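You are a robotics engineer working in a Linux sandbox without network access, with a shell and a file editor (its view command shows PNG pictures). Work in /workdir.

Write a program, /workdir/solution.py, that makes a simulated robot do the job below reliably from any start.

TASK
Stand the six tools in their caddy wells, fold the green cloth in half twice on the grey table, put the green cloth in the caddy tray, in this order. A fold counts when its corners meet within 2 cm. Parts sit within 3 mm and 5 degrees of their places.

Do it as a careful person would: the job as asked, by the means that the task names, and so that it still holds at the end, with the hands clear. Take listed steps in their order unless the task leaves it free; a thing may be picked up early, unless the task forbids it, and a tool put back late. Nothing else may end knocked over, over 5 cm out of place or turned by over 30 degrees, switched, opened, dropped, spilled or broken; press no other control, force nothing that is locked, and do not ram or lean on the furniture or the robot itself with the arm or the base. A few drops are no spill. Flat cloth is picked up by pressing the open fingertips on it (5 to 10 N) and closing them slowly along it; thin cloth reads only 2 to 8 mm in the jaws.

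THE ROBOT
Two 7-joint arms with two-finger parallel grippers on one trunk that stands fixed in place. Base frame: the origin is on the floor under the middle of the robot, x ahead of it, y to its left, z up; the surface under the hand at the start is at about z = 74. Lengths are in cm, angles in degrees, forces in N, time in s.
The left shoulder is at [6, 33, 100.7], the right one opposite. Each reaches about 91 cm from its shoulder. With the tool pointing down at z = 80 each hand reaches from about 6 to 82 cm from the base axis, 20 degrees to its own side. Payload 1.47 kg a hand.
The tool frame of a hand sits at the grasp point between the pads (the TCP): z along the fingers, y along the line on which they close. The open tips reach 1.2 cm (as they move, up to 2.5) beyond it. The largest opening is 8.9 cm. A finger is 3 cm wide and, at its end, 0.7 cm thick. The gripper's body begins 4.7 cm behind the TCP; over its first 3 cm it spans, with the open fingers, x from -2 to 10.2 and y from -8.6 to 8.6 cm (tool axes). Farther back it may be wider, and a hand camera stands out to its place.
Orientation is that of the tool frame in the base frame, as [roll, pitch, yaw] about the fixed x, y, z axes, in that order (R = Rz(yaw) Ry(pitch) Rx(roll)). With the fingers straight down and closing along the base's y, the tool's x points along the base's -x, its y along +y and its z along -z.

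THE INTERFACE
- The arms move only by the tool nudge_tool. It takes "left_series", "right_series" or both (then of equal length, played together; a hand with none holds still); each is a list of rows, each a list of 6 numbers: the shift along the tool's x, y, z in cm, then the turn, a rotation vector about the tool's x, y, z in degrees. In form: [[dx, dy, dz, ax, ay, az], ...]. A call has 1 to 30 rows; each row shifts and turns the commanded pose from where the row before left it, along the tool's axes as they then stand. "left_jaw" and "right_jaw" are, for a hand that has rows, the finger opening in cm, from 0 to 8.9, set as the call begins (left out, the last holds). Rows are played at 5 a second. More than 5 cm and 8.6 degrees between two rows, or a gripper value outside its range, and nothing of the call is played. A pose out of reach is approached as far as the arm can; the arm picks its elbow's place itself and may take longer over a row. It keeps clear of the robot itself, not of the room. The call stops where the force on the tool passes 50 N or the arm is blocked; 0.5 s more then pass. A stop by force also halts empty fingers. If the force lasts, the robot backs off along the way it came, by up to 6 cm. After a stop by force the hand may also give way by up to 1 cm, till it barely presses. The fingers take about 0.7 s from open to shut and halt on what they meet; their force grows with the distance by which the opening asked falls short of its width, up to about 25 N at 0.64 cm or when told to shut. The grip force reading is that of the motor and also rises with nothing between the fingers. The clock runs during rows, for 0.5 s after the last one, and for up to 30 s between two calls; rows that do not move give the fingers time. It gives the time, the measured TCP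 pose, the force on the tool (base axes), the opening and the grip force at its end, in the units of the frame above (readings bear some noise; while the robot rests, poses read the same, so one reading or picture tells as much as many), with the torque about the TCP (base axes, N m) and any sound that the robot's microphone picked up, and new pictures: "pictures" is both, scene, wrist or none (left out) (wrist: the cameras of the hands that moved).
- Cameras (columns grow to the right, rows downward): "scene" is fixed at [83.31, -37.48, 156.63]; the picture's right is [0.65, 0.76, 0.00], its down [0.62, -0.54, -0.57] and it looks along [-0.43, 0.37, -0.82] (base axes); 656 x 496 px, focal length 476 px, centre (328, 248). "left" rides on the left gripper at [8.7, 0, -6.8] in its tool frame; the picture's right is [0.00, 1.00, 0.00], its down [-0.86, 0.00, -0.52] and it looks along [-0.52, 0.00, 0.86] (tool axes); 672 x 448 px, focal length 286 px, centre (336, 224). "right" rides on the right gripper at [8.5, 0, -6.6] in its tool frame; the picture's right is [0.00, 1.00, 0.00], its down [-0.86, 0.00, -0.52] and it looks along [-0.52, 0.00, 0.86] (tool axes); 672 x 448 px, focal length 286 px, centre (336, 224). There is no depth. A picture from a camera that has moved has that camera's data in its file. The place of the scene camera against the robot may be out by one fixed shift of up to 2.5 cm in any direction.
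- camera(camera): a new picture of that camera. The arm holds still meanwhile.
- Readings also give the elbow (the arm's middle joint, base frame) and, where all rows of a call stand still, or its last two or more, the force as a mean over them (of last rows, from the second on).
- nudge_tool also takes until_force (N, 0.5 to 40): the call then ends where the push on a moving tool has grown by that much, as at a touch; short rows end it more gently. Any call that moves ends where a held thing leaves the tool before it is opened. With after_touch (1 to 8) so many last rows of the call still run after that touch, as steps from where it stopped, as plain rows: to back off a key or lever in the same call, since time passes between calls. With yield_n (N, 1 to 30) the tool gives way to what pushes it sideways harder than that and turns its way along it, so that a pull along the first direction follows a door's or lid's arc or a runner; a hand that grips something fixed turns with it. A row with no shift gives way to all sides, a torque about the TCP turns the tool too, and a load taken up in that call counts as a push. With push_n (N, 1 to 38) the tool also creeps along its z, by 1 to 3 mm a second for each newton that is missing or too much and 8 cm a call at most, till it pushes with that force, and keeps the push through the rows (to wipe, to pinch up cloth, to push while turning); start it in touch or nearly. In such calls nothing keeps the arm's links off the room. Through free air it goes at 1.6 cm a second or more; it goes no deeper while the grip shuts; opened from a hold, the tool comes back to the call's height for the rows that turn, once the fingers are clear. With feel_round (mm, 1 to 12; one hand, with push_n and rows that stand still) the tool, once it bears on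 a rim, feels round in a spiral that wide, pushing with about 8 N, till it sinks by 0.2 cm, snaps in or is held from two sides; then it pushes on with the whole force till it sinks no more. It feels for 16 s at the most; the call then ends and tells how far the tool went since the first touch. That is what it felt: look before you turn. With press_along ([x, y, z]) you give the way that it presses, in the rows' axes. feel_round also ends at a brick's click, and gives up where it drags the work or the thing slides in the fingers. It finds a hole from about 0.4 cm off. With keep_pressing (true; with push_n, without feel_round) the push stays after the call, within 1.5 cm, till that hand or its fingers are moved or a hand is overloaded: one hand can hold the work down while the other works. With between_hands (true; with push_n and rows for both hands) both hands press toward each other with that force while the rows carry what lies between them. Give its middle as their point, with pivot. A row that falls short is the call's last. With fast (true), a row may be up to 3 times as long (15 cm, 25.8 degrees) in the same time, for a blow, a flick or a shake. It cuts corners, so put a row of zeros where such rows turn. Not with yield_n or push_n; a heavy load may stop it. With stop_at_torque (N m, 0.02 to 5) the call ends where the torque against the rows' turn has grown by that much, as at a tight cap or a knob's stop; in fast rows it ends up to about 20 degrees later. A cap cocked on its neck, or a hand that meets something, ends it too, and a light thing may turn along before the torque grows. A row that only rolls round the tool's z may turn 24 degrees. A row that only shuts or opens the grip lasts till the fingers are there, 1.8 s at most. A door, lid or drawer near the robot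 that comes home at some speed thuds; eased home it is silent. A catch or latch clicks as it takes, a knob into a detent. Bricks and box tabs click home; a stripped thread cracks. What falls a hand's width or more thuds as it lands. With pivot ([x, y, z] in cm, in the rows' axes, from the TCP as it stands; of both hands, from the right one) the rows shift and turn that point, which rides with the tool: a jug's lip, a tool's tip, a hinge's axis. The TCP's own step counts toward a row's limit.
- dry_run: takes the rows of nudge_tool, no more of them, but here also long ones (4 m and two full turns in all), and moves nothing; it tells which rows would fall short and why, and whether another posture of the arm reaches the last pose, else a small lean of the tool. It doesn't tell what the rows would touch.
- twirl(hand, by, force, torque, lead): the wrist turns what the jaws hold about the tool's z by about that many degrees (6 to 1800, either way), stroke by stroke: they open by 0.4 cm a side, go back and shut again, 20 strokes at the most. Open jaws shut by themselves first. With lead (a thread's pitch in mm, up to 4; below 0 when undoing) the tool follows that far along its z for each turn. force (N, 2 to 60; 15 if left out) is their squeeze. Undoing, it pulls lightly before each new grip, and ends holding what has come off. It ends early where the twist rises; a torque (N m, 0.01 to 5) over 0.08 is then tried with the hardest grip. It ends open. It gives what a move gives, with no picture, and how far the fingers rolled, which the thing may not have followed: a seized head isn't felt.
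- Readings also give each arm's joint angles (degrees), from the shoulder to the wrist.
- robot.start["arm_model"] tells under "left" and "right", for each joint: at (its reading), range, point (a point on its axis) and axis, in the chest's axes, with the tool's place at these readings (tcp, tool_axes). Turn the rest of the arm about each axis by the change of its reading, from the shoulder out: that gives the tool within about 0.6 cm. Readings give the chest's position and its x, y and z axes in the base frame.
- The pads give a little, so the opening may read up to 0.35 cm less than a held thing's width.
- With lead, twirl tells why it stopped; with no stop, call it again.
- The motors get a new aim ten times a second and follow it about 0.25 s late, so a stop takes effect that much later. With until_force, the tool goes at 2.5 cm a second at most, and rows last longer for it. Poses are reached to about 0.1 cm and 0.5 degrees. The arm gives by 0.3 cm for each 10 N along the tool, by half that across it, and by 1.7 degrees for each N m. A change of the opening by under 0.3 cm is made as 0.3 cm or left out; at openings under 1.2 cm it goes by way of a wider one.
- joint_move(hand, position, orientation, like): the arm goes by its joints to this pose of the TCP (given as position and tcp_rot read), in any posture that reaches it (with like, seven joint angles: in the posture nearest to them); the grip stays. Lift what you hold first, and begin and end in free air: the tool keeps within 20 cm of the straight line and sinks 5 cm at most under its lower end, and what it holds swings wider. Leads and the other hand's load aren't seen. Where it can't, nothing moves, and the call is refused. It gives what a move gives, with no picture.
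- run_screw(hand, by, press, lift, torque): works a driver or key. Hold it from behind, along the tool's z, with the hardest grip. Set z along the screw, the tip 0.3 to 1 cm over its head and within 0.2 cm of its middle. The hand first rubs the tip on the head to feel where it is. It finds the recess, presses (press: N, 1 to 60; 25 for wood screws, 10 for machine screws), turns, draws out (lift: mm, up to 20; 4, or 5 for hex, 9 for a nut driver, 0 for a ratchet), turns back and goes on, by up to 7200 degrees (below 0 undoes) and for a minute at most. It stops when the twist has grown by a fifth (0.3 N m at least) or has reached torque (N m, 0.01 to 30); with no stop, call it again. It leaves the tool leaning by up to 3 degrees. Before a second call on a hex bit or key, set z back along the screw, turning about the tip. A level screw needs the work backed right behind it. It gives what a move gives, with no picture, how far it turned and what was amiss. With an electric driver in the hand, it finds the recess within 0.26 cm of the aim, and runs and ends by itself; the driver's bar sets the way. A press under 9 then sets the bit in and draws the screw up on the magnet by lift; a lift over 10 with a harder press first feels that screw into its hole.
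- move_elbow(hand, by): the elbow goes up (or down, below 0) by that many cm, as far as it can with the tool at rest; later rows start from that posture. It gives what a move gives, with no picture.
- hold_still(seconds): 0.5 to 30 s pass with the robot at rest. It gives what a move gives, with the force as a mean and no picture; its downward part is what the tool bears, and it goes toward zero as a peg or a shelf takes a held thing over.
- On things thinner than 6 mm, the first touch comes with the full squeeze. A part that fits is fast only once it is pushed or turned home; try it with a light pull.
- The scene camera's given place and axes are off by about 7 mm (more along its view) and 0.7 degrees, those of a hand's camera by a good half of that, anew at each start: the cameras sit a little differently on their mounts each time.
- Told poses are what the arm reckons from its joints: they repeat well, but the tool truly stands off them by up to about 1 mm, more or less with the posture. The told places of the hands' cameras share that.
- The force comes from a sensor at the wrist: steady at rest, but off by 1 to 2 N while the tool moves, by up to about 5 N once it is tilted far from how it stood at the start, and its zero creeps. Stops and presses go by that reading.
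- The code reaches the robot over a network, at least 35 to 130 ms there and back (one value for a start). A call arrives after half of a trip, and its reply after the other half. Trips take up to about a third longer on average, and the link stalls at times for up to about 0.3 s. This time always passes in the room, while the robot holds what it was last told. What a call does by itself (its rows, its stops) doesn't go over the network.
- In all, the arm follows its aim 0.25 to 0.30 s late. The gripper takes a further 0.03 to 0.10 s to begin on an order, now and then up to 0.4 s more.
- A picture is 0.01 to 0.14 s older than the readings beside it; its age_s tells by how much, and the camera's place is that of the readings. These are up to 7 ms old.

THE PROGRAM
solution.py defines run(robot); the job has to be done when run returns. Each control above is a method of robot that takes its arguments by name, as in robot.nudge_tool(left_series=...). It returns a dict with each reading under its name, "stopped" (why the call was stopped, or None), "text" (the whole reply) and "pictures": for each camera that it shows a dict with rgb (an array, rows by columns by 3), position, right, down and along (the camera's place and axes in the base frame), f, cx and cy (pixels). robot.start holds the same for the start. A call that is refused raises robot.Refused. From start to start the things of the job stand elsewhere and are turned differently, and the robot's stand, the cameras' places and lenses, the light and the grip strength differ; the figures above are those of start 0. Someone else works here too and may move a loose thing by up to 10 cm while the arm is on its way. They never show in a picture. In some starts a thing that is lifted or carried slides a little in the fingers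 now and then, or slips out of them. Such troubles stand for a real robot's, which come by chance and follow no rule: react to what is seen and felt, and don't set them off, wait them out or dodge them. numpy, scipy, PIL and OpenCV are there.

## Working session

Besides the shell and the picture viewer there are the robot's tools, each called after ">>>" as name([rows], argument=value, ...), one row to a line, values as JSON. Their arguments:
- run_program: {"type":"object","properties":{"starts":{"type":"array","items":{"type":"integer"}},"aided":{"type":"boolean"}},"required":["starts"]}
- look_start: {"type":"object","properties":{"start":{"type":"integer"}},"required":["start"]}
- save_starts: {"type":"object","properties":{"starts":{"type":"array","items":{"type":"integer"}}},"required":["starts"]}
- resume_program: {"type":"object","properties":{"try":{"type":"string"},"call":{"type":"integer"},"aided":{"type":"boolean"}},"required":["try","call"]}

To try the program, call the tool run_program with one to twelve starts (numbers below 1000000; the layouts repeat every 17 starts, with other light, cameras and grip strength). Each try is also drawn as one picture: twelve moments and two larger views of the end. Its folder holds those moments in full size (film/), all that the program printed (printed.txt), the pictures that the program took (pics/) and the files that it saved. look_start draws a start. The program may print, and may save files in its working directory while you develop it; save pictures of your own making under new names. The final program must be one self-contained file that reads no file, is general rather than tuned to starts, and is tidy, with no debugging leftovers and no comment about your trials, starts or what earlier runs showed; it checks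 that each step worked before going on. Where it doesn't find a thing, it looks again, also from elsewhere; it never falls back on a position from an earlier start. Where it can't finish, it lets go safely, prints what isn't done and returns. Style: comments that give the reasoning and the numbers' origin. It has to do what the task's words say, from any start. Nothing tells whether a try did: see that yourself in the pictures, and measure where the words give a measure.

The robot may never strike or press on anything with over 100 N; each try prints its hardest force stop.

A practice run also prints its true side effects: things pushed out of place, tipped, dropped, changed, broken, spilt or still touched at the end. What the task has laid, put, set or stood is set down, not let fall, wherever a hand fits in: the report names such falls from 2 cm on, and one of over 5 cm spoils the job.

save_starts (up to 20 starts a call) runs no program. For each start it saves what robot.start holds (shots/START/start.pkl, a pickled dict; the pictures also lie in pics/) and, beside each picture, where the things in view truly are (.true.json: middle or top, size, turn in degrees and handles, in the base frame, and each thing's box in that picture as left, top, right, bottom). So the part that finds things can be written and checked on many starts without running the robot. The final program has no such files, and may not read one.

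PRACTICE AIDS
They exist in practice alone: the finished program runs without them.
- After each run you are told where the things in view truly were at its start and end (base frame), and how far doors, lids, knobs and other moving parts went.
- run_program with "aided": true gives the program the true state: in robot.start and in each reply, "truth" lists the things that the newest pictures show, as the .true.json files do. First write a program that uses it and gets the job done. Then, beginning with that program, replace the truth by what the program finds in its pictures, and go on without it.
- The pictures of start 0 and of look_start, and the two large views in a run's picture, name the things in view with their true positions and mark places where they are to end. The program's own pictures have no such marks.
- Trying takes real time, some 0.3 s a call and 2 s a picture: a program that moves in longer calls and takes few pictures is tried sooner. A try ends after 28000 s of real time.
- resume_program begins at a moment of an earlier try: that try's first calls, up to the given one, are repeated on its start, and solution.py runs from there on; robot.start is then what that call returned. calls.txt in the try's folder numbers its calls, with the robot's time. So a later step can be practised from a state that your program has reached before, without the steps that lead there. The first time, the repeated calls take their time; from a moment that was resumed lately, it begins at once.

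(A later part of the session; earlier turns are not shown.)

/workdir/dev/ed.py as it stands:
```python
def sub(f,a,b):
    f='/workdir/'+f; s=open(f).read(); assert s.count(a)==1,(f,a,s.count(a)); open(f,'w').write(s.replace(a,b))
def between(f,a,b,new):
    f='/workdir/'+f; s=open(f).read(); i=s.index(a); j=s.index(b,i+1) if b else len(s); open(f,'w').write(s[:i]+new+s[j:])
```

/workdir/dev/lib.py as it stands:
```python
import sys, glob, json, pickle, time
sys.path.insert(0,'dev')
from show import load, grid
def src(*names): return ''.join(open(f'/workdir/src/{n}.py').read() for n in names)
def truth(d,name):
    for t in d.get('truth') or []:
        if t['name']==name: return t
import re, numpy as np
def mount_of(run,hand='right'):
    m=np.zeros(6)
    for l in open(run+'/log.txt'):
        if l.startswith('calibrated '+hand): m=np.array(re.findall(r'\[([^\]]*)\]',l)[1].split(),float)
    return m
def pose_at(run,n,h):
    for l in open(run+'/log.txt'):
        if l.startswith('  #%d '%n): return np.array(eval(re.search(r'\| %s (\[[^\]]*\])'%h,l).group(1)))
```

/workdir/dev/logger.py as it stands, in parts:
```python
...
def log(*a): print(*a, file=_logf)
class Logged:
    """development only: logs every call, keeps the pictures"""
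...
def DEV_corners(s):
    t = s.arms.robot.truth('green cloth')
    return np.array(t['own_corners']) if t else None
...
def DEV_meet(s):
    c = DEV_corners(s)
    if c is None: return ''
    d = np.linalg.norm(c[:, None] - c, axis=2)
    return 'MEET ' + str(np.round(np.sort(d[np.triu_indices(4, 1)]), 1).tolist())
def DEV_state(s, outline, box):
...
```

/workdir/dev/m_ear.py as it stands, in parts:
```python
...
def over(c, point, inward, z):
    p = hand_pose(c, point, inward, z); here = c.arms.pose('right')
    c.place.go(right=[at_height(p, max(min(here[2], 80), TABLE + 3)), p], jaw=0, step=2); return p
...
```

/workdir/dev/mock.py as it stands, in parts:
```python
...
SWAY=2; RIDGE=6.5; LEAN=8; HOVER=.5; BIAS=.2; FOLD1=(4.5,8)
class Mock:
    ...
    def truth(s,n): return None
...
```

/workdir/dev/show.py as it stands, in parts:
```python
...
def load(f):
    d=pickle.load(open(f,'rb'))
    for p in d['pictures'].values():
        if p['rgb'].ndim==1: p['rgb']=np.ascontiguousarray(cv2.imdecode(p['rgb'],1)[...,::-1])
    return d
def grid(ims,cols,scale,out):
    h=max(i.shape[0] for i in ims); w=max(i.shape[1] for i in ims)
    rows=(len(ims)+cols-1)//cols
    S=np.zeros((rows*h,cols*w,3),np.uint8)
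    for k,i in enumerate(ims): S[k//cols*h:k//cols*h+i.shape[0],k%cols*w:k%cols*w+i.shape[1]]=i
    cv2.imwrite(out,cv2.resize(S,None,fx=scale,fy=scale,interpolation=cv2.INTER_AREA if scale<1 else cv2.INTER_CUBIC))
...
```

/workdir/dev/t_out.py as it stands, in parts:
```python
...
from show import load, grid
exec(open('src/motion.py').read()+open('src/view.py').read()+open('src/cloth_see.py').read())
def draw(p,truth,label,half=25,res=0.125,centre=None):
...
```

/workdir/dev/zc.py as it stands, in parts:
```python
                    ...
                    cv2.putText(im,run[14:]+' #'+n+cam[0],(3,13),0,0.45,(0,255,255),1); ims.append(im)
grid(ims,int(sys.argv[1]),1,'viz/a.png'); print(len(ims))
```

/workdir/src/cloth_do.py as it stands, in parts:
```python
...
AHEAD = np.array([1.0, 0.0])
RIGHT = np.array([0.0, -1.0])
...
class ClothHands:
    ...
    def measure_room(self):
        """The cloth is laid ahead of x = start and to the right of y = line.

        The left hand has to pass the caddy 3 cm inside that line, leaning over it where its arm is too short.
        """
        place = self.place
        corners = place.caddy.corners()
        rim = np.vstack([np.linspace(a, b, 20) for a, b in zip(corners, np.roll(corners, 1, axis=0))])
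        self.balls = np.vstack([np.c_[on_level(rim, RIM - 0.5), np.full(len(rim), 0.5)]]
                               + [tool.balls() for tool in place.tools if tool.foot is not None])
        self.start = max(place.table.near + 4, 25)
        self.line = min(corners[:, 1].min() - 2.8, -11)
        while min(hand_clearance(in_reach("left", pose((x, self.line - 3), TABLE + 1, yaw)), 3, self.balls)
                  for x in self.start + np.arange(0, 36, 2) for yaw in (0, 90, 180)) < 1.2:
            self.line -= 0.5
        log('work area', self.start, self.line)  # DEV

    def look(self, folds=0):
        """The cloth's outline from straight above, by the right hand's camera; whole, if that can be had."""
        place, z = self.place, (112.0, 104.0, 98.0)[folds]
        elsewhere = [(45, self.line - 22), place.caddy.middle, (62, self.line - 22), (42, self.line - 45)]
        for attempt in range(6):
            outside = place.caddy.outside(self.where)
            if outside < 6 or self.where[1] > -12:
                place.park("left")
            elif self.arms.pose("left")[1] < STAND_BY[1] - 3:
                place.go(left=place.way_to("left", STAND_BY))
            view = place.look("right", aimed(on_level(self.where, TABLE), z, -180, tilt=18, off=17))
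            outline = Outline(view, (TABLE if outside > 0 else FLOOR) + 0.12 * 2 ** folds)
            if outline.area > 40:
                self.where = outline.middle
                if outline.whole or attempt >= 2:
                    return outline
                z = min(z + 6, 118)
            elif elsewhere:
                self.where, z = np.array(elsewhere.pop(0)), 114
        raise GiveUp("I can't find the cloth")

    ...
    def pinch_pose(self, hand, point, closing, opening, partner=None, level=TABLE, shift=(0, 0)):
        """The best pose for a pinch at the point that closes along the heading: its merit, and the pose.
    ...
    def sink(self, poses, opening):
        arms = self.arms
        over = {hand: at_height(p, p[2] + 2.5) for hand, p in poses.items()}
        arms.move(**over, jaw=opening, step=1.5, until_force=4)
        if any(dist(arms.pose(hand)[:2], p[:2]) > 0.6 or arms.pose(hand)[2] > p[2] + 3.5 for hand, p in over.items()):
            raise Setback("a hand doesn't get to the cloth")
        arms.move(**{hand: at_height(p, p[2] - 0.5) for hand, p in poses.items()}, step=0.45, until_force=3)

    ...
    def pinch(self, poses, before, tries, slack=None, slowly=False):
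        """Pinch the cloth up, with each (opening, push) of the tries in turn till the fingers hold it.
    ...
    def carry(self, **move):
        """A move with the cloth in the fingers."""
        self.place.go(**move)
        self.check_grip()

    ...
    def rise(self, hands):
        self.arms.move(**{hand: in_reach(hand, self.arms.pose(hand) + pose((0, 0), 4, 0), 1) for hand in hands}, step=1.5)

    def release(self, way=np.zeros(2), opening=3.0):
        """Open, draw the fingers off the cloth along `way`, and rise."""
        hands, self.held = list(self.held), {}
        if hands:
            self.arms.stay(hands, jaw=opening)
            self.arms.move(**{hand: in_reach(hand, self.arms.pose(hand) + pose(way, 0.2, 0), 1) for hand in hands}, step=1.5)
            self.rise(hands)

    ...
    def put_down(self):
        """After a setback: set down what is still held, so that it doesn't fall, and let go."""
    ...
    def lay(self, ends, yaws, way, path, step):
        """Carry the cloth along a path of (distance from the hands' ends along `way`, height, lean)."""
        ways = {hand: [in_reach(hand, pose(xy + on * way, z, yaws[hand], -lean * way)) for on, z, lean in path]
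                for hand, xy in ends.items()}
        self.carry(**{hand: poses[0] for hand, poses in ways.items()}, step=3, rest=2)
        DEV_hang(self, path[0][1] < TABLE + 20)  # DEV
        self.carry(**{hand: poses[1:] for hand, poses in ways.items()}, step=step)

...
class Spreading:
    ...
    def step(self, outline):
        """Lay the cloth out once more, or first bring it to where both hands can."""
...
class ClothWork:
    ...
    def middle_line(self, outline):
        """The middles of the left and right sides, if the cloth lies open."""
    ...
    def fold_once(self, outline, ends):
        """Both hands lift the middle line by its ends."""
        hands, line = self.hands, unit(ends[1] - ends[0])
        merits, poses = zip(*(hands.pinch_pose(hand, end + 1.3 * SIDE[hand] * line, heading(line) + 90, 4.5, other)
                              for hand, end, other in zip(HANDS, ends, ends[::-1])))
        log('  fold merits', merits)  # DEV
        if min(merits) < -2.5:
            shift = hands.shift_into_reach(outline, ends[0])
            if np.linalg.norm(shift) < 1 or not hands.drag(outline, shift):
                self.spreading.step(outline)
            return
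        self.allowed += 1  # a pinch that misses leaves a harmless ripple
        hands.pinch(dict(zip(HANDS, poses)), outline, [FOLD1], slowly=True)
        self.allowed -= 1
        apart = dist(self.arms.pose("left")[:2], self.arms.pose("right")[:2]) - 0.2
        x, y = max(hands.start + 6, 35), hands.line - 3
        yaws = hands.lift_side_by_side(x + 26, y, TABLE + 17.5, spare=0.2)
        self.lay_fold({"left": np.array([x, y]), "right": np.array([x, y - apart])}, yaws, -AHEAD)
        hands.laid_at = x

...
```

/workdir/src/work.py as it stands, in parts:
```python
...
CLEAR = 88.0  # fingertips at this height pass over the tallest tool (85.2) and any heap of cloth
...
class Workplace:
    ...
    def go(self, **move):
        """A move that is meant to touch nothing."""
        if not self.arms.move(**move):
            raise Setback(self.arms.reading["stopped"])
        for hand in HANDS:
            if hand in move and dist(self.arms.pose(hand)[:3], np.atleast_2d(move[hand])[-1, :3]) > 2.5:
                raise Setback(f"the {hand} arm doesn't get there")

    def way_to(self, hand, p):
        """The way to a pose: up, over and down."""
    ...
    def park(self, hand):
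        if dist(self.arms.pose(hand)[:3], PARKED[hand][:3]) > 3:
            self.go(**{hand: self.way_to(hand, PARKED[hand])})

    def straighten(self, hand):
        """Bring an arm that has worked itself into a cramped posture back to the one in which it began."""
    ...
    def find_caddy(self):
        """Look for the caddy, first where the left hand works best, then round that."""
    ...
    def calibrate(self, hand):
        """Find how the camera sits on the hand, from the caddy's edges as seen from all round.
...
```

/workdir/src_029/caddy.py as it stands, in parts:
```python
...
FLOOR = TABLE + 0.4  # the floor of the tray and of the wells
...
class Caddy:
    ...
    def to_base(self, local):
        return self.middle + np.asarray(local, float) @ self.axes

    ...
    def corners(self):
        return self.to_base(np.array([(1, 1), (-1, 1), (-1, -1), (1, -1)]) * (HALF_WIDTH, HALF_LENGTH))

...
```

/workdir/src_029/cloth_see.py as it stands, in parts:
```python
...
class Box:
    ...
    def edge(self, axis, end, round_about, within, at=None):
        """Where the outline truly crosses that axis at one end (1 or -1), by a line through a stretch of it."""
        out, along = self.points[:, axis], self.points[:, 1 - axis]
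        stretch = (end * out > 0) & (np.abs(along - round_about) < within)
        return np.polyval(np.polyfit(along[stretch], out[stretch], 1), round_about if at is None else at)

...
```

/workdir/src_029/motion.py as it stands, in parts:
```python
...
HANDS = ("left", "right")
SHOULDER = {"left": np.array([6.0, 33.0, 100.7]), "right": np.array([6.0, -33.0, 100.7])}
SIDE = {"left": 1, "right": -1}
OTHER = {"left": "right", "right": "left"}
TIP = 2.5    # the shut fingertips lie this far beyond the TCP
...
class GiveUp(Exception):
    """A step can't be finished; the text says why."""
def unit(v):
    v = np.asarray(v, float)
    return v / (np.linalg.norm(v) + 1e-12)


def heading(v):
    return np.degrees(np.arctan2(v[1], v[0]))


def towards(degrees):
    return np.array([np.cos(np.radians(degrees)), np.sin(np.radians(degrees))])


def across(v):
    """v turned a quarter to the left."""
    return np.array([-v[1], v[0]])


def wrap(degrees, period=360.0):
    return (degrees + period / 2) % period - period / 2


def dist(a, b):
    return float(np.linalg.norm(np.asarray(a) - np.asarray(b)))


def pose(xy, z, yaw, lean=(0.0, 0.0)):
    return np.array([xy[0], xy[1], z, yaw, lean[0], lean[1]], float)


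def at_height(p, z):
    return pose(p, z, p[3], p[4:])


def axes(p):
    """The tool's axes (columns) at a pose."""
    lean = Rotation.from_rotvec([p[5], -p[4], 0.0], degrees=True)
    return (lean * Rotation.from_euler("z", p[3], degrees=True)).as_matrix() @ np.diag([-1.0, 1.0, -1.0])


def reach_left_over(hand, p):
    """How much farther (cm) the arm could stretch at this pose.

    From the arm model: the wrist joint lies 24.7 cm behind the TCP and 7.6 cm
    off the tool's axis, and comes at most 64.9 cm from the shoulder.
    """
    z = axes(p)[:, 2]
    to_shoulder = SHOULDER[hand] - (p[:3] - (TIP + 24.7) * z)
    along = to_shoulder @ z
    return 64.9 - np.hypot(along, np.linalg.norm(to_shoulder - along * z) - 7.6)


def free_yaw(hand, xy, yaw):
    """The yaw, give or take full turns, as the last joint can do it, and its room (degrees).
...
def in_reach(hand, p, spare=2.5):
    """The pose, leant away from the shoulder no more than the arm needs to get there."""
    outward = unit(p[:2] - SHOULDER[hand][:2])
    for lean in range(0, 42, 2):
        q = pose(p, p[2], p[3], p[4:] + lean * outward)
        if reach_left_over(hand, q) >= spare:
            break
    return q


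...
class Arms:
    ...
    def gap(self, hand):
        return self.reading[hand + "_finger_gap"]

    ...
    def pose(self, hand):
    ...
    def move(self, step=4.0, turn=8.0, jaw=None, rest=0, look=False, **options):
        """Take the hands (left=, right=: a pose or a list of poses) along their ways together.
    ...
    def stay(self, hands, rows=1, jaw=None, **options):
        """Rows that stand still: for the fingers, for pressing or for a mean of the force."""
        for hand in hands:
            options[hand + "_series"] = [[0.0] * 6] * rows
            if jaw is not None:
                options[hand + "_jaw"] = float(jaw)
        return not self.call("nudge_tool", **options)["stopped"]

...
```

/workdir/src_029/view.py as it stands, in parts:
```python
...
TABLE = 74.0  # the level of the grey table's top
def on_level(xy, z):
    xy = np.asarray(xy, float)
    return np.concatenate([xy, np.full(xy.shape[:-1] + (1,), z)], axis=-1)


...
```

```bash
cd /workdir; ls shots | tr '\n' ' '; python3 - <<'E'
import sys,json,glob; sys.path.insert(0,'dev')
from lib import *
exec(src('motion','view','caddy'))
ims=[]
for s in range(17):
    f=sorted(glob.glob(f'runs/*_start{s}/log.txt'))
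    L=[l for g in f[-6:] for l in open(g) if l.startswith(('calibrated right','work area'))]
    cal=[l for l in L if l.startswith('calib')][-1]; wa=[l for l in L if l.startswith('work')][-1].split()
    pl=np.array(cal.split('[')[1].split(']')[0].split(),float); near,left=map(float,cal.split()[-2:])
    c=Caddy(pl); im=np.full((300,400,3),255,np.uint8); to=lambda p:(int((50-p[1])*3.3),int((85-p[0])*3.3))
    cv2.line(im,to((near,left)),to((near,-70)),(0,0,0)); cv2.line(im,to((near,left)),to((85,left)),(0,0,0))
    cv2.polylines(im,[np.array([to(p) for p in c.corners()])],True,(0,0,200),1)
    cv2.circle(im,to(c.to_base((0,11))),8,(0,0,200),1)
    for r in (72,81): cv2.circle(im,to((6,33)),int(r*3.3),(200,100,0),1)
    cv2.circle(im,to((6,-33)),int(21*3.3),(0,150,0),1)
    cv2.putText(im,f'{s} line {float(wa[3]):.0f}',(5,15),0,0.5,(0,0,0)); ims.append(im)
grid(ims,5,0.95,'viz/a.png')
E
```

```text
0 1 10 11 12 13 14 15 16 2 3 4 5 6 7 8 9 
```

View /workdir/viz/a.png

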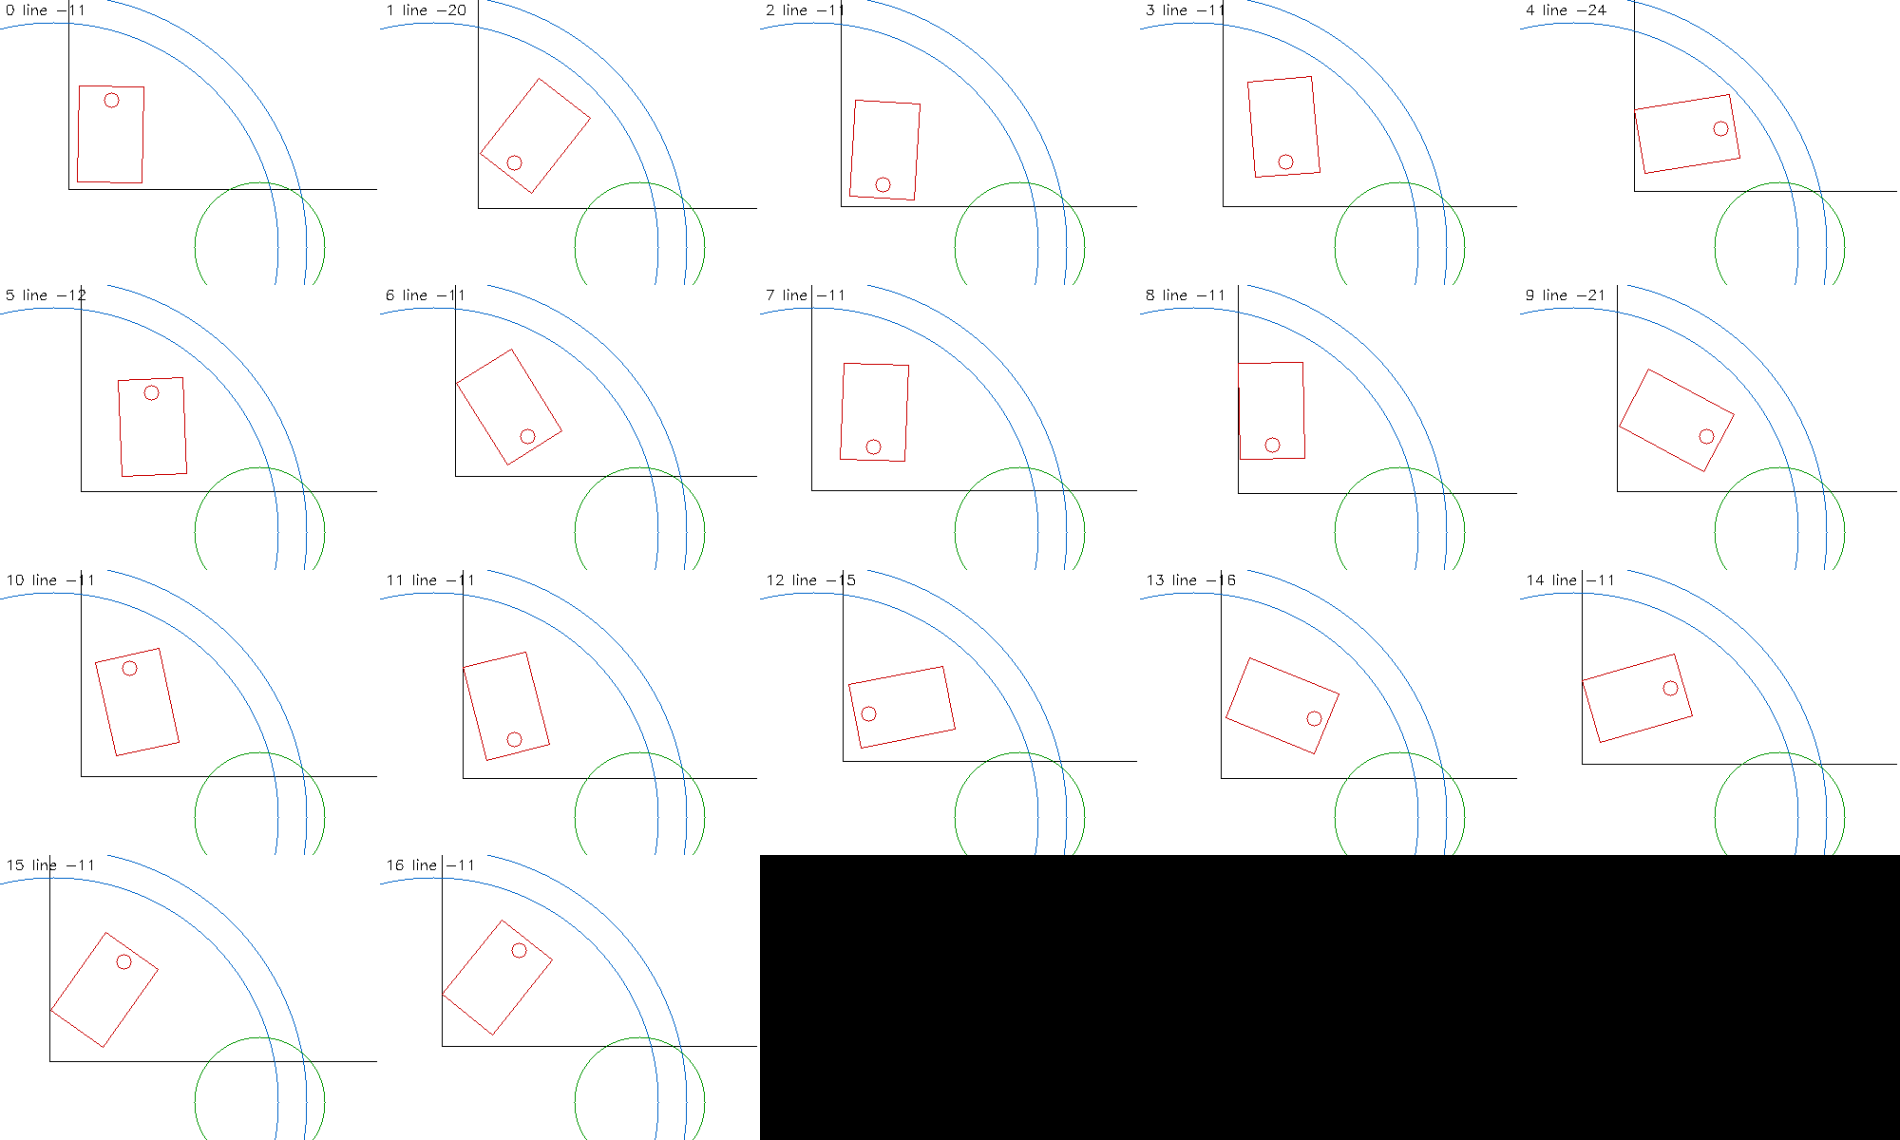

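```bash
cd /workdir; python3 - <<'E'
import sys; sys.path.insert(0,'dev')
from lib import *
for run in ['036_start8','036_start0']:
  print(run)
  for f in sorted(glob.glob(f'runs/{run}/r[0-9]*.pkl'))[4::2]:
    d=pickle.load(open(f,'rb')); print(f[-7:-4],np.round(d['right_position']),np.round(d['right_joint angles']),np.round(d['right_elbow']),'L',np.round(d['left_joint angles']))
bad=0;tot=0
for run in sorted(glob.glob('runs/03[2-6]_*')):
    J=np.array([pickle.load(open(f,'rb'))['right_joint angles'] for f in sorted(glob.glob(f'{run}/r[0-9]*.pkl'))[::2]]).reshape(-1,7)
    if len(J) and (J[:,5].min()<10 or abs(J[:,0]).max()>160): print(run,J.min(0),J.max(0))
E
```

```text
036_start8
007 [36.  9. 94.] [ 64.  10. -10. 108.   2.  62. 111.] [ 11. -24. 129.] L [ 15. -49. -26. 135. -19.  90. -63.]
009 [ 36. -41.  88.] [ 16. -29. -32. 156. -19.  50. 152.] [ -3. -39. 128.] L [ 51.  57.  13.  47. -11.  77.  53.]
027 [ 39. -28.  88.] [ 53. -26. -45. 151. -23.  50.  52.] [  3. -43. 129.] L [31. 29. 15. 94. -8. 58. 22.]
053 [ 38. -42.  87.] [  5. -20. -20. 152.  -9.  47.  81.] [  1. -35. 130.] L [ 54.  22.   2. 103.  -1.  54. -32.]
073 [ 35. -28. 106.] [  99.  -45.  -44.  126.  134.  -83. -114.] [ 12. -50. 124.] L [ 64. -30. -23. 130. -12.  79. -44.]
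089 [ 47. -27.  78.] [ 146.  -69. -107.   98.  117.  -78. -131.] [ 32. -44. 110.] L [ 73.  51.  -3.  76. -25.  52.  93.]
119 [ 47. -27.  78.] [ 146.  -72. -105.   98.  115.  -80. -130.] [ 32. -45. 109.] L [ 73.  50.  -3.  76. -25.  52.  93.]
133 [ 34. -31. 100.] [ 12. -57.  -6. 159.  -9.  60.  11.] [-15. -38. 121.] L [ -8. -43. -12. 136.  -8.  86. -77.]
036_start0
007 [49. 17. 94.] [ 75.  50. -49.  61.  35.  83.  96.] [ 16. -10. 117.] L [ 24. -52. -30. 135. -24.  93. -57.]
009 [ 48. -35.  88.] [ 87. -35. -84. 133. -42.  59. 151.] [ 10. -50. 125.] L [  56.   52.  -21.   57.   17.   74. -148.]
034 [ 43. -35.  87.] [ 89. -79. -73. 138. -70.  93.  18.] [ 10. -62. 108.] L [ 62.  20.  -0. 106.   0.  54.  93.]
053 [ 35. -39.  87.] [ 70. -90. -66. 152. -69. 101.  41.] [  0. -62. 103.] L [  52.   23.   10.  102.   -5.   55. -113.]
072 [ 43. -41.  87.] [ 65. -37. -73. 141. -42.  59. 110.] [  4. -50. 125.] L [ 42.  26.  10.  98.  -5.  56. -35.]
092 [ 35. -28. 106.] [ 58. -61. -26. 145. -35.  81.  43.] [ -4. -54. 119.] L [ 53. -29. -15. 130.  -7.  78. -49.]
105 [ 48. -28.  82.] [ 119.  -29. -110.  126.  -30.   58.   28.] [ 18. -44. 125.] L [ 66.  45.   7.  78. -33.  54.  89.]
109 [ 34. -32.  77.] [ 144.   17. -129.  171.   99.   17.   10.] [  4. -27. 130.] L [ 70.  30. -14. 122. -53.  -2.  22.]
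runs/036_start15 [ -78.5  -72.6  -71.3   74.1 -126.6  -78.6  -41.8] [ 79.7  35.   49.7 162.4  34.8  84.9 150.6]
runs/036_start2 [ -78.5  -66.3  -71.    99.1 -126.5  -78.5  -30.3] [ 76.6  27.4  49.8 161.9  35.   90.  132.7]
runs/036_start8 [   5.3  -71.6 -106.7   97.8  -23.4  -82.7 -130.6] [146.3  10.3  -5.7 158.8 133.9  87.7 151.8]
```

```bash
cd /workdir; cp -r src src_036; python3 - <<'E'
import sys; sys.path.insert(0,'dev')
from ed import *
sub('src/motion.py','''def reach_left_over(hand, p):
    """How much farther (cm) the arm could stretch at this pose.

    From the arm model: the wrist joint lies 24.7 cm behind the TCP and 7.6 cm
    off the tool's axis, and comes at most 64.9 cm from the shoulder.
    """
    z = axes(p)[:, 2]
    to_shoulder = SHOULDER[hand] - (p[:3] - (TIP + 24.7) * z)
''','''def wrist(p):
    """From the arm model: the wrist lies 24.7 cm behind the TCP."""
    return p[:3] - (TIP + 24.7) * axes(p)[:, 2]


def reach_left_over(hand, p):
    """How much farther (cm) the arm could stretch at this pose.

    The wrist's joint stands 7.6 cm off the tool's axis and comes at most 64.9 cm from the shoulder.
    """
    z = axes(p)[:, 2]
    to_shoulder = SHOULDER[hand] - wrist(p)
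''')
sub('src/motion.py','''    """The pose, leant away from the shoulder no more than the arm needs to get there."""
    outward = unit(p[:2] - SHOULDER[hand][:2])
    for lean in range(0, 42, 2):
        q = pose(p, p[2], p[3], p[4:] + lean * outward)
        if reach_left_over(hand, q) >= spare:
            break
    return q
''','''    """The pose, leant no more than the arm needs to get there.

    Nearer than 24 cm to the shoulder the wrist would straighten out and might flip over.
    """
    outward = unit(p[:2] - SHOULDER[hand][:2]) * (1 if reach_left_over(hand, p) < spare else -1)
    for lean in range(0, 42, 2):
        q = pose(p, p[2], p[3], p[4:] + lean * outward)
        if reach_left_over(hand, q) >= spare and dist(wrist(q), SHOULDER[hand]) >= 24:
            break
    return q
''')
sub('src/cloth_do.py','''        for attempt in range(6):
            outside = place.caddy.outside(self.where)
''','''        for attempt in range(6):
            for hand in HANDS:
                if self.arms.reading[hand + "_joint angles"][5] < -20:  # the wrist has flipped over
                    place.straighten(hand)
                    place.park(hand)
            outside = place.caddy.outside(self.where)
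''')
sub('src/cloth_do.py','x, y = max(hands.start + 6, 35), hands.line - 3','x, y = max(hands.start + 6, 39 + 0.4 * (hands.line + 11)), hands.line - 3')
E
cat > dev/sl.py <<'E'
BIAS = 0.15; FOLD1 = (4.5, 8); SWAY = 2
def guarded(c, f, *a):
    try: return f(c, *a)
    except (ValueError, TypeError, IndexError, c.arms.robot.Refused) as e: log("SETBACK code", repr(e))
    except Setback as s:
        log('SETBACK', s); c.hands.release(); raise GiveUp('stop')
def close(c, hs, opening, push, step=0.75):
    c.arms.stay(hs, 2, push_n=push)
    for g in (*np.arange(opening - step, 1.4, -step), 0): c.arms.stay(hs, 1, jaw=g, push_n=push)
def turned(p, about, by, to):
    R = np.array([towards(by), across(towards(by))]).T
    return pose(to + R @ (p[:2] - about), p[2], p[3] + by, R @ p[4:])
def layers(c, label, u=None):
    """true corners in the order of the stack, from the top, in (u: away from fold 2, v: away from fold 1)"""
    C = DEV_corners(c)[c.stack]; ref = C[1:3].mean(0); u, v = c.u, c.v
    log('**', label, *['%s(%.1f %.1f %.1f)' % ('ABCD'[k], (p - ref)[:2] @ u, (p - ref)[:2] @ v, p[2] - 74.1) for k, p in zip(c.stack, C)],
        'max', DEV_meet(c).split()[-1][:-1], 'g %.2f %.2f' % (c.arms.gap('left'), c.arms.gap('right')), c.arms.robot.n)
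def pairs(c, label):
    C = DEV_corners(c); v = -c.fold_way
    log('**', label, *['%s(%.1f %.1f %.1f)' % ('ABCD'[t], (C[t] - C[b])[:2] @ across(v), (C[t] - C[b])[:2] @ v, C[t, 2] - 74.1) for t, b in c.pairs], c.arms.robot.n)
def slide(c, points, shifts, push, opening=2.0):
    hands, arms, place = c.hands, c.arms, c.place
    poses = {h: hands.pinch_pose(h, p, heading(shifts[h]) + 90, opening, points.get(OTHER[h]), shift=shifts[h])[1] for h, p in points.items()}
    between, ways = np.mean([p[:2] for p in poses.values()], axis=0), {}
    for hand, p in poses.items():
        out = pose(p[:2] + 7 * unit(p[:2] - between), CLEAR, p[3], p[4:]); way = place.way_to(hand, out)
        ways[hand] = [in_reach(hand, q, 1) for q in (way[0], way[-1], at_height(p, CLEAR), at_height(p, TABLE + 6))]
    place.go(**ways, jaw=opening)
    hands.sink(poses, opening); arms.stay(poses, 1, push_n=push)
    hands.slide(shifts, push); hands.rise(poses)
def fix1(c, box, setback, push):
    C = DEV_corners(c)[:, :2]; v = -box.way; points, shifts = {}, {}
    d = [C[b] - setback * v - C[t] for t, b in c.pairs]
    if max(map(np.linalg.norm, d)) < 0.55: return False
    ends = [C[t] for t, b in c.pairs]; line = ends[1] - ends[0]; turn = (d[1] - d[0]) @ across(unit(line)) / np.linalg.norm(line)
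    for h, e, dd in zip(HANDS, ends, d):
        points[h] = e + 4 * SIDE[h] * unit(line) - (3.5 if dd @ v > -0.3 else 10.5) * v
        shifts[h] = (d[0] + d[1]) / 2 + turn * across(points[h] - np.mean(ends, axis=0))
    log('** slide', push, *[np.round([s @ across(v), s @ v], 1) for s in shifts.values()])
    slide(c, points, shifts, push); return True
def fix2(c, box, push):
    C = DEV_corners(c)[c.stack, :2]; d = C[1:3].mean(0) - 0.2 * c.u - C[0]
    if np.linalg.norm(d) < 0.7: d = d + 0.7 * c.u
    log('** slide', push, np.round([d @ c.u, d @ c.v], 1)); C0 = DEV_corners(c)[c.stack]
    slide(c, {'right': C[0] - 3 * c.u - 3 * c.v}, {'right': d}, push)
    return C0
def moved(c, C0):
    D = (DEV_corners(c)[c.stack] - C0)[:, :2]; log('** moved', *['(%.1f %.1f)' % (d @ c.u, d @ c.v) for d in D])
def fold2(c, box, name):
    hands, arms = c.hands, c.arms; v = box.way
    leans, inset = {'plain': ((22, 10), (2.0, 1.7)), 'flat': ((28, 0), (2.0, 1.0)), 'strip': ((28, 0), (2.0, -0.25))}[name]
    C = DEV_corners(c)[:, :2]; poses = {}
    for hand, end, lean, ins in zip(HANDS, (1, -1), leans, inset):
        mid = np.mean([box.edge(1, s, end * 2.5, 3.5, end * 6) for s in (1, -1)])
        point = box.to_base((box.edge(0, end, 0, 2.5) - end * ins, mid))
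        poses[hand] = pose(point, TABLE + 1.5 * np.sin(np.radians(lean)), free_yaw(hand, point, heading(v))[0], -lean * end * v)
    L, R = poses['left'], poses['right']
    log('** aim', name, '%.1f' % ((R[:2] - C.mean(0)) @ across(v)), '%.1f' % reach_left_over('left', L))
    c.place.go(left=c.place.way_to('left', at_height(L, CLEAR) + pose((0, 12), 0, 0)), right=c.place.way_to('right', at_height(R, CLEAR) + pose(-5 * v, 0, 0)), jaw=4.5)
    c.place.go(left=[at_height(L, CLEAR - 2), at_height(L, TABLE + 3)], right=[at_height(R, CLEAR - 2) + pose(-3 * v, 0, 0), at_height(R, TABLE + 3)], step=3)
    for k in range(3):
        hs = HANDS if k == 0 else bad
        arms.move(**{h: at_height(poses[h], poses[h][2] - 0.5) for h in hs}, step=0.45, until_force=3)
        close(c, hs, 4.5, 8); hands.held = {h: 4.5 for h in HANDS}
        arms.move(**{h: at_height(poses[h], poses[h][2] + 1.5) for h in HANDS}, step=1, look=True)
        log('** gaps', arms.gap('left'), arms.gap('right'), arms.robot.n)
        bad = [h for h in HANDS if not 0.18 <= arms.gap(h) <= 0.6]
        if not bad or k == 1: break
        arms.move(**{h: at_height(poses[h], poses[h][2] - 0.5) for h in bad}, step=0.45, until_force=1.5)
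        arms.stay(bad, 1, push_n=6); arms.stay(bad, 1, jaw=4.5, push_n=6)
        arms.move(**{h: at_height(poses[h], poses[h][2] + 2) for h in bad}, step=1)
    by = wrap(90 - heading(v)); x, y = 41, hands.line - 5
    ends = {h: turned(poses[h], L[:2], by, np.array([x, y])) for h in HANDS}
    ways = {h: [at_height(poses[h], TABLE + 6), at_height(poses[h], TABLE + 17.5)] for h in HANDS}
    for s in (0.25, 0.5, 0.75, 1):
        to = (1 - s) * L[:2] + s * np.array([x + 26, y])
        for h in HANDS: ways[h].append(in_reach(h, at_height(turned(poses[h], L[:2], s * by, to), TABLE + 17.5)))
    hands.carry(**ways, step=2.5, turn=6, rest=2, look=True)
    (tl, bl), (tr, br) = c.pairs; c.stack = [tl, bl, br, tr]; c.u, c.v = AHEAD, RIGHT
    C = DEV_corners(c)[c.stack] - arms.pose('right')[:3]; log('** hang', *['(%.1f %.1f)' % (-p[2], -p[1]) for p in C], arms.robot.n)
    path = ((-25, 14.2, 0), (-17, 12.3, 0), (-13.5, 11, 0), (-2, 2.1, 20), (0, 1.2, 20)); way = -AHEAD
    hands.carry(**{h: [in_reach(h, pose(e[:2] + on * way, TABLE + z, e[3], e[4:] - lean * way)) for on, z, lean in path] for h, e in ends.items()}, step=2, rest=1, look=True)
    layers(c, 'laid')
    hands.release(2.5 * way, opening=1.5)
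    c.place.go(left=in_reach('left', pose(arms.pose('left')[:2] + (0, 8), CLEAR + 2, arms.pose('left')[3])), right=in_reach('right', at_height(arms.pose('right'), CLEAR) + pose((0, -4), 0, 0)))
    hands.where, hands.laid_at = np.array([x + 7, y - 6]), None; c.folds, c.fold_way = 2, way
def flip(c, outline, box):
    hands, arms = c.hands, c.arms; w = box.way
    point = box.to_base((box.edge(0, 1, 0, 3) - 2.3, 0))
    grip = hands.pinch_pose('right', point, heading(w), 6)[1]
    hands.pinch({'right': grip}, outline, ((6, 6), (6.5, 8)))
    hands.carry(right=[at_height(grip, TABLE + 3), pose(point - 8 * w, TABLE + 18, grip[3])], step=2, rest=2, look=True)
    C = DEV_corners(c)[c.stack] - arms.pose('right')[:3]; log('** hang', *['(%.1f %.1f)' % (-p[2], p[:2] @ c.v) for p in C], arms.gap('right'), arms.robot.n)
    end = np.array([62, hands.line - 14])
    path = ((-24, 17, 0), (-24, 13.6, 0), (-17, 12, 0), (-13, 10.5, 0), (-2, 2.1, 20), (0, 1.2, 20))
    hands.lay({'right': end}, {'right': grip[3]}, -w, [(on, TABLE + z, lean) for on, z, lean in path], step=2)
    hands.release(-2.5 * w, opening=2.0)
    c.stack = c.stack[::-1]; c.u = w; c.fold_way = -w; hands.where = end + 7 * w
def to_fold1(c, n=7, allowed=1.3):
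    c.allowed = allowed
    for k in range(n):
        o = c.hands.look(0); DEV_state(c, o, o.box(RIGHT)); C = DEV_corners(c)
        try:
            if (ends := c.middle_line(o)) is not None:
                line = ends[1] - ends[0]; a, b = (C[:, :2] - np.mean(ends, axis=0)) @ line, (C[:, :2] - np.mean(ends, axis=0)) @ across(line)
                c.pairs = [(int(np.argmax(s * a + b)), int(np.argmax(s * a - b))) for s in (-1, 1)]
                log('** aim1', *['%.1f' % ((e - C[list(p), :2].mean(0)) @ across(unit(line))) for e, p in zip(ends, c.pairs)])
                c.fold_once(o, ends)
            elif k < n - 1: c.allowed += 0.2 * (o.area > 930); c.spreading.step(o)
        except Setback as s: log('SETBACK', s); c.hands.put_down()
        if c.folds: return True
def bare(robot):
    place = Workplace(Logged(robot)); place.find_caddy()
    for t in place.tools:
        tr = place.arms.robot.truth(t.name)
        if tr: t.foot = on_level(tr['centre'][:2], FLOOR)
    place.calibrate('right')
    c = ClothWork(place)
    c.rng = np.random.default_rng(int(abs(sum(robot.start['left_joint angles']) * 100 + sum(robot.start['right_position']) * 1000)))
    return c
def see(c):
    o = c.hands.look(c.folds); return o, o.box(c.fold_way)
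E
cat dev/sl.py > dev/m_sl.py; cat >> dev/m_sl.py <<'E'
def trial(c):
    if not to_fold1(c, 6): return
    name = c.rng.choice(['plain', 'flat', 'strip']); push = c.rng.choice([1.5, 3, 6])
    for k in range(3):
        o, box = see(c); pairs(c, 'fold1 %.1f %.1f' % (box.length, box.width))
        if k == 2 or not fix1(c, box, 1.5 * (name == 'strip'), push): break
    fold2(c, box, name)
    for k in range(2):
        o, box = see(c); layers(c, 'fold2' if k == 0 else 'flipped')
        C0 = fix2(c, box, c.rng.choice([1.2, 3, 6]))
        o, box = see(c); moved(c, C0); layers(c, 'slid')
        if k == 0: flip(c, o, box)
def run(robot):
    try: guarded(bare(robot), trial)
    except (GiveUp, Setback) as e: log('SETBACK end', e)
E
python3 dev/build.py dev/m_sl.py; cat dev/mock2.py | head -40
```

```text
1975 lines
"""mock2.py main.py run call 'code' : runs code with c on the kinematic stand-in"""
import sys
main,RUN,n,code=sys.argv[1:5]; sys.argv[1]='none'
exec(open('/workdir/dev/mock.py').read())
exec(open('/workdir/dev/'+main).read())
run='runs/'+RUN; d=load(f'{run}/r{int(n):03d}.pkl'); v=View(d['pictures']['right'],mount_of(run))
Mock.truth=lambda s,name: truth(d,name)
place=setup(run); place.view=lambda h:v; c=ClothWork(place); c.rng=np.random.default_rng(1)
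log=lambda *a: print(*a) if str(a[0]).startswith(('**','SET','==')) else None
exec(code); print('t',place.arms.robot.t)
```

```bash
cd /workdir; python3 dev/mock2.py m_sl.py 036_start15 86 '
o=Outline(v,TABLE+.24); c.fold_way=-AHEAD; box=o.box(-AHEAD); c.pairs=[(0,3),(1,2)]; c.folds=1
pairs(c,"x"); fix1(c,box,0,3); fold2(c,box,"flat")' 2>&1 | tail -12; python3 dev/mock2.py m_sl.py 036_start15 136 '
o=Outline(v,TABLE+.48); box=o.box(-AHEAD); c.stack=[0,3,2,1]; c.u,c.v=AHEAD,RIGHT; c.folds=2
layers(c,"x"); C0=fix2(c,box,3); moved(c,C0); flip(c,o,box)' 2>&1 | tail
```

```text
** x A(-1.3 0.3 1.0) B(-0.9 -3.2 0.9) 0
** slide 3 [0.8 0.2] [0.6 2.8]
** aim flat -0.2 7.9
** gaps 0.7 0.7 0
** gaps 0.7 0.7 0
** hang (16.4 -15.2) (17.4 -16.5) (17.3 15.1) (16.5 16.0) 0
** laid A(-0.5 -14.5 1.0) D(-0.8 -15.8 0.0) C(0.8 15.8 0.1) B(-2.4 16.7 0.9) max 32.6 g 0.70 0.70 0
t 56.19999999999999
** x A(-1.9 0.1 1.7) D(0.3 -0.4 0.4) C(-0.3 0.4 0.1) B(-0.9 -1.3 0.0) max 2.6 g 8.90 8.90 0
** slide 3 [ 1.7 -0.1]
** moved (0.0 0.0) (0.0 0.0) (0.0 0.0) (0.0 0.0)
** hang (16.2 7.8) (17.5 7.3) (17.8 8.0) (17.9 6.3) 0.7 0
** hang 0.7 MEET [1.0, 1.6, 1.8, 2.3, 2.5, 2.6] [[9.0, -7.6, -15.2], [10.0, -6.1, -16.9], [10.6, -7.8, -16.8], [11.2, -7.1, -16.5]] 0
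t 32.400000000000006
```

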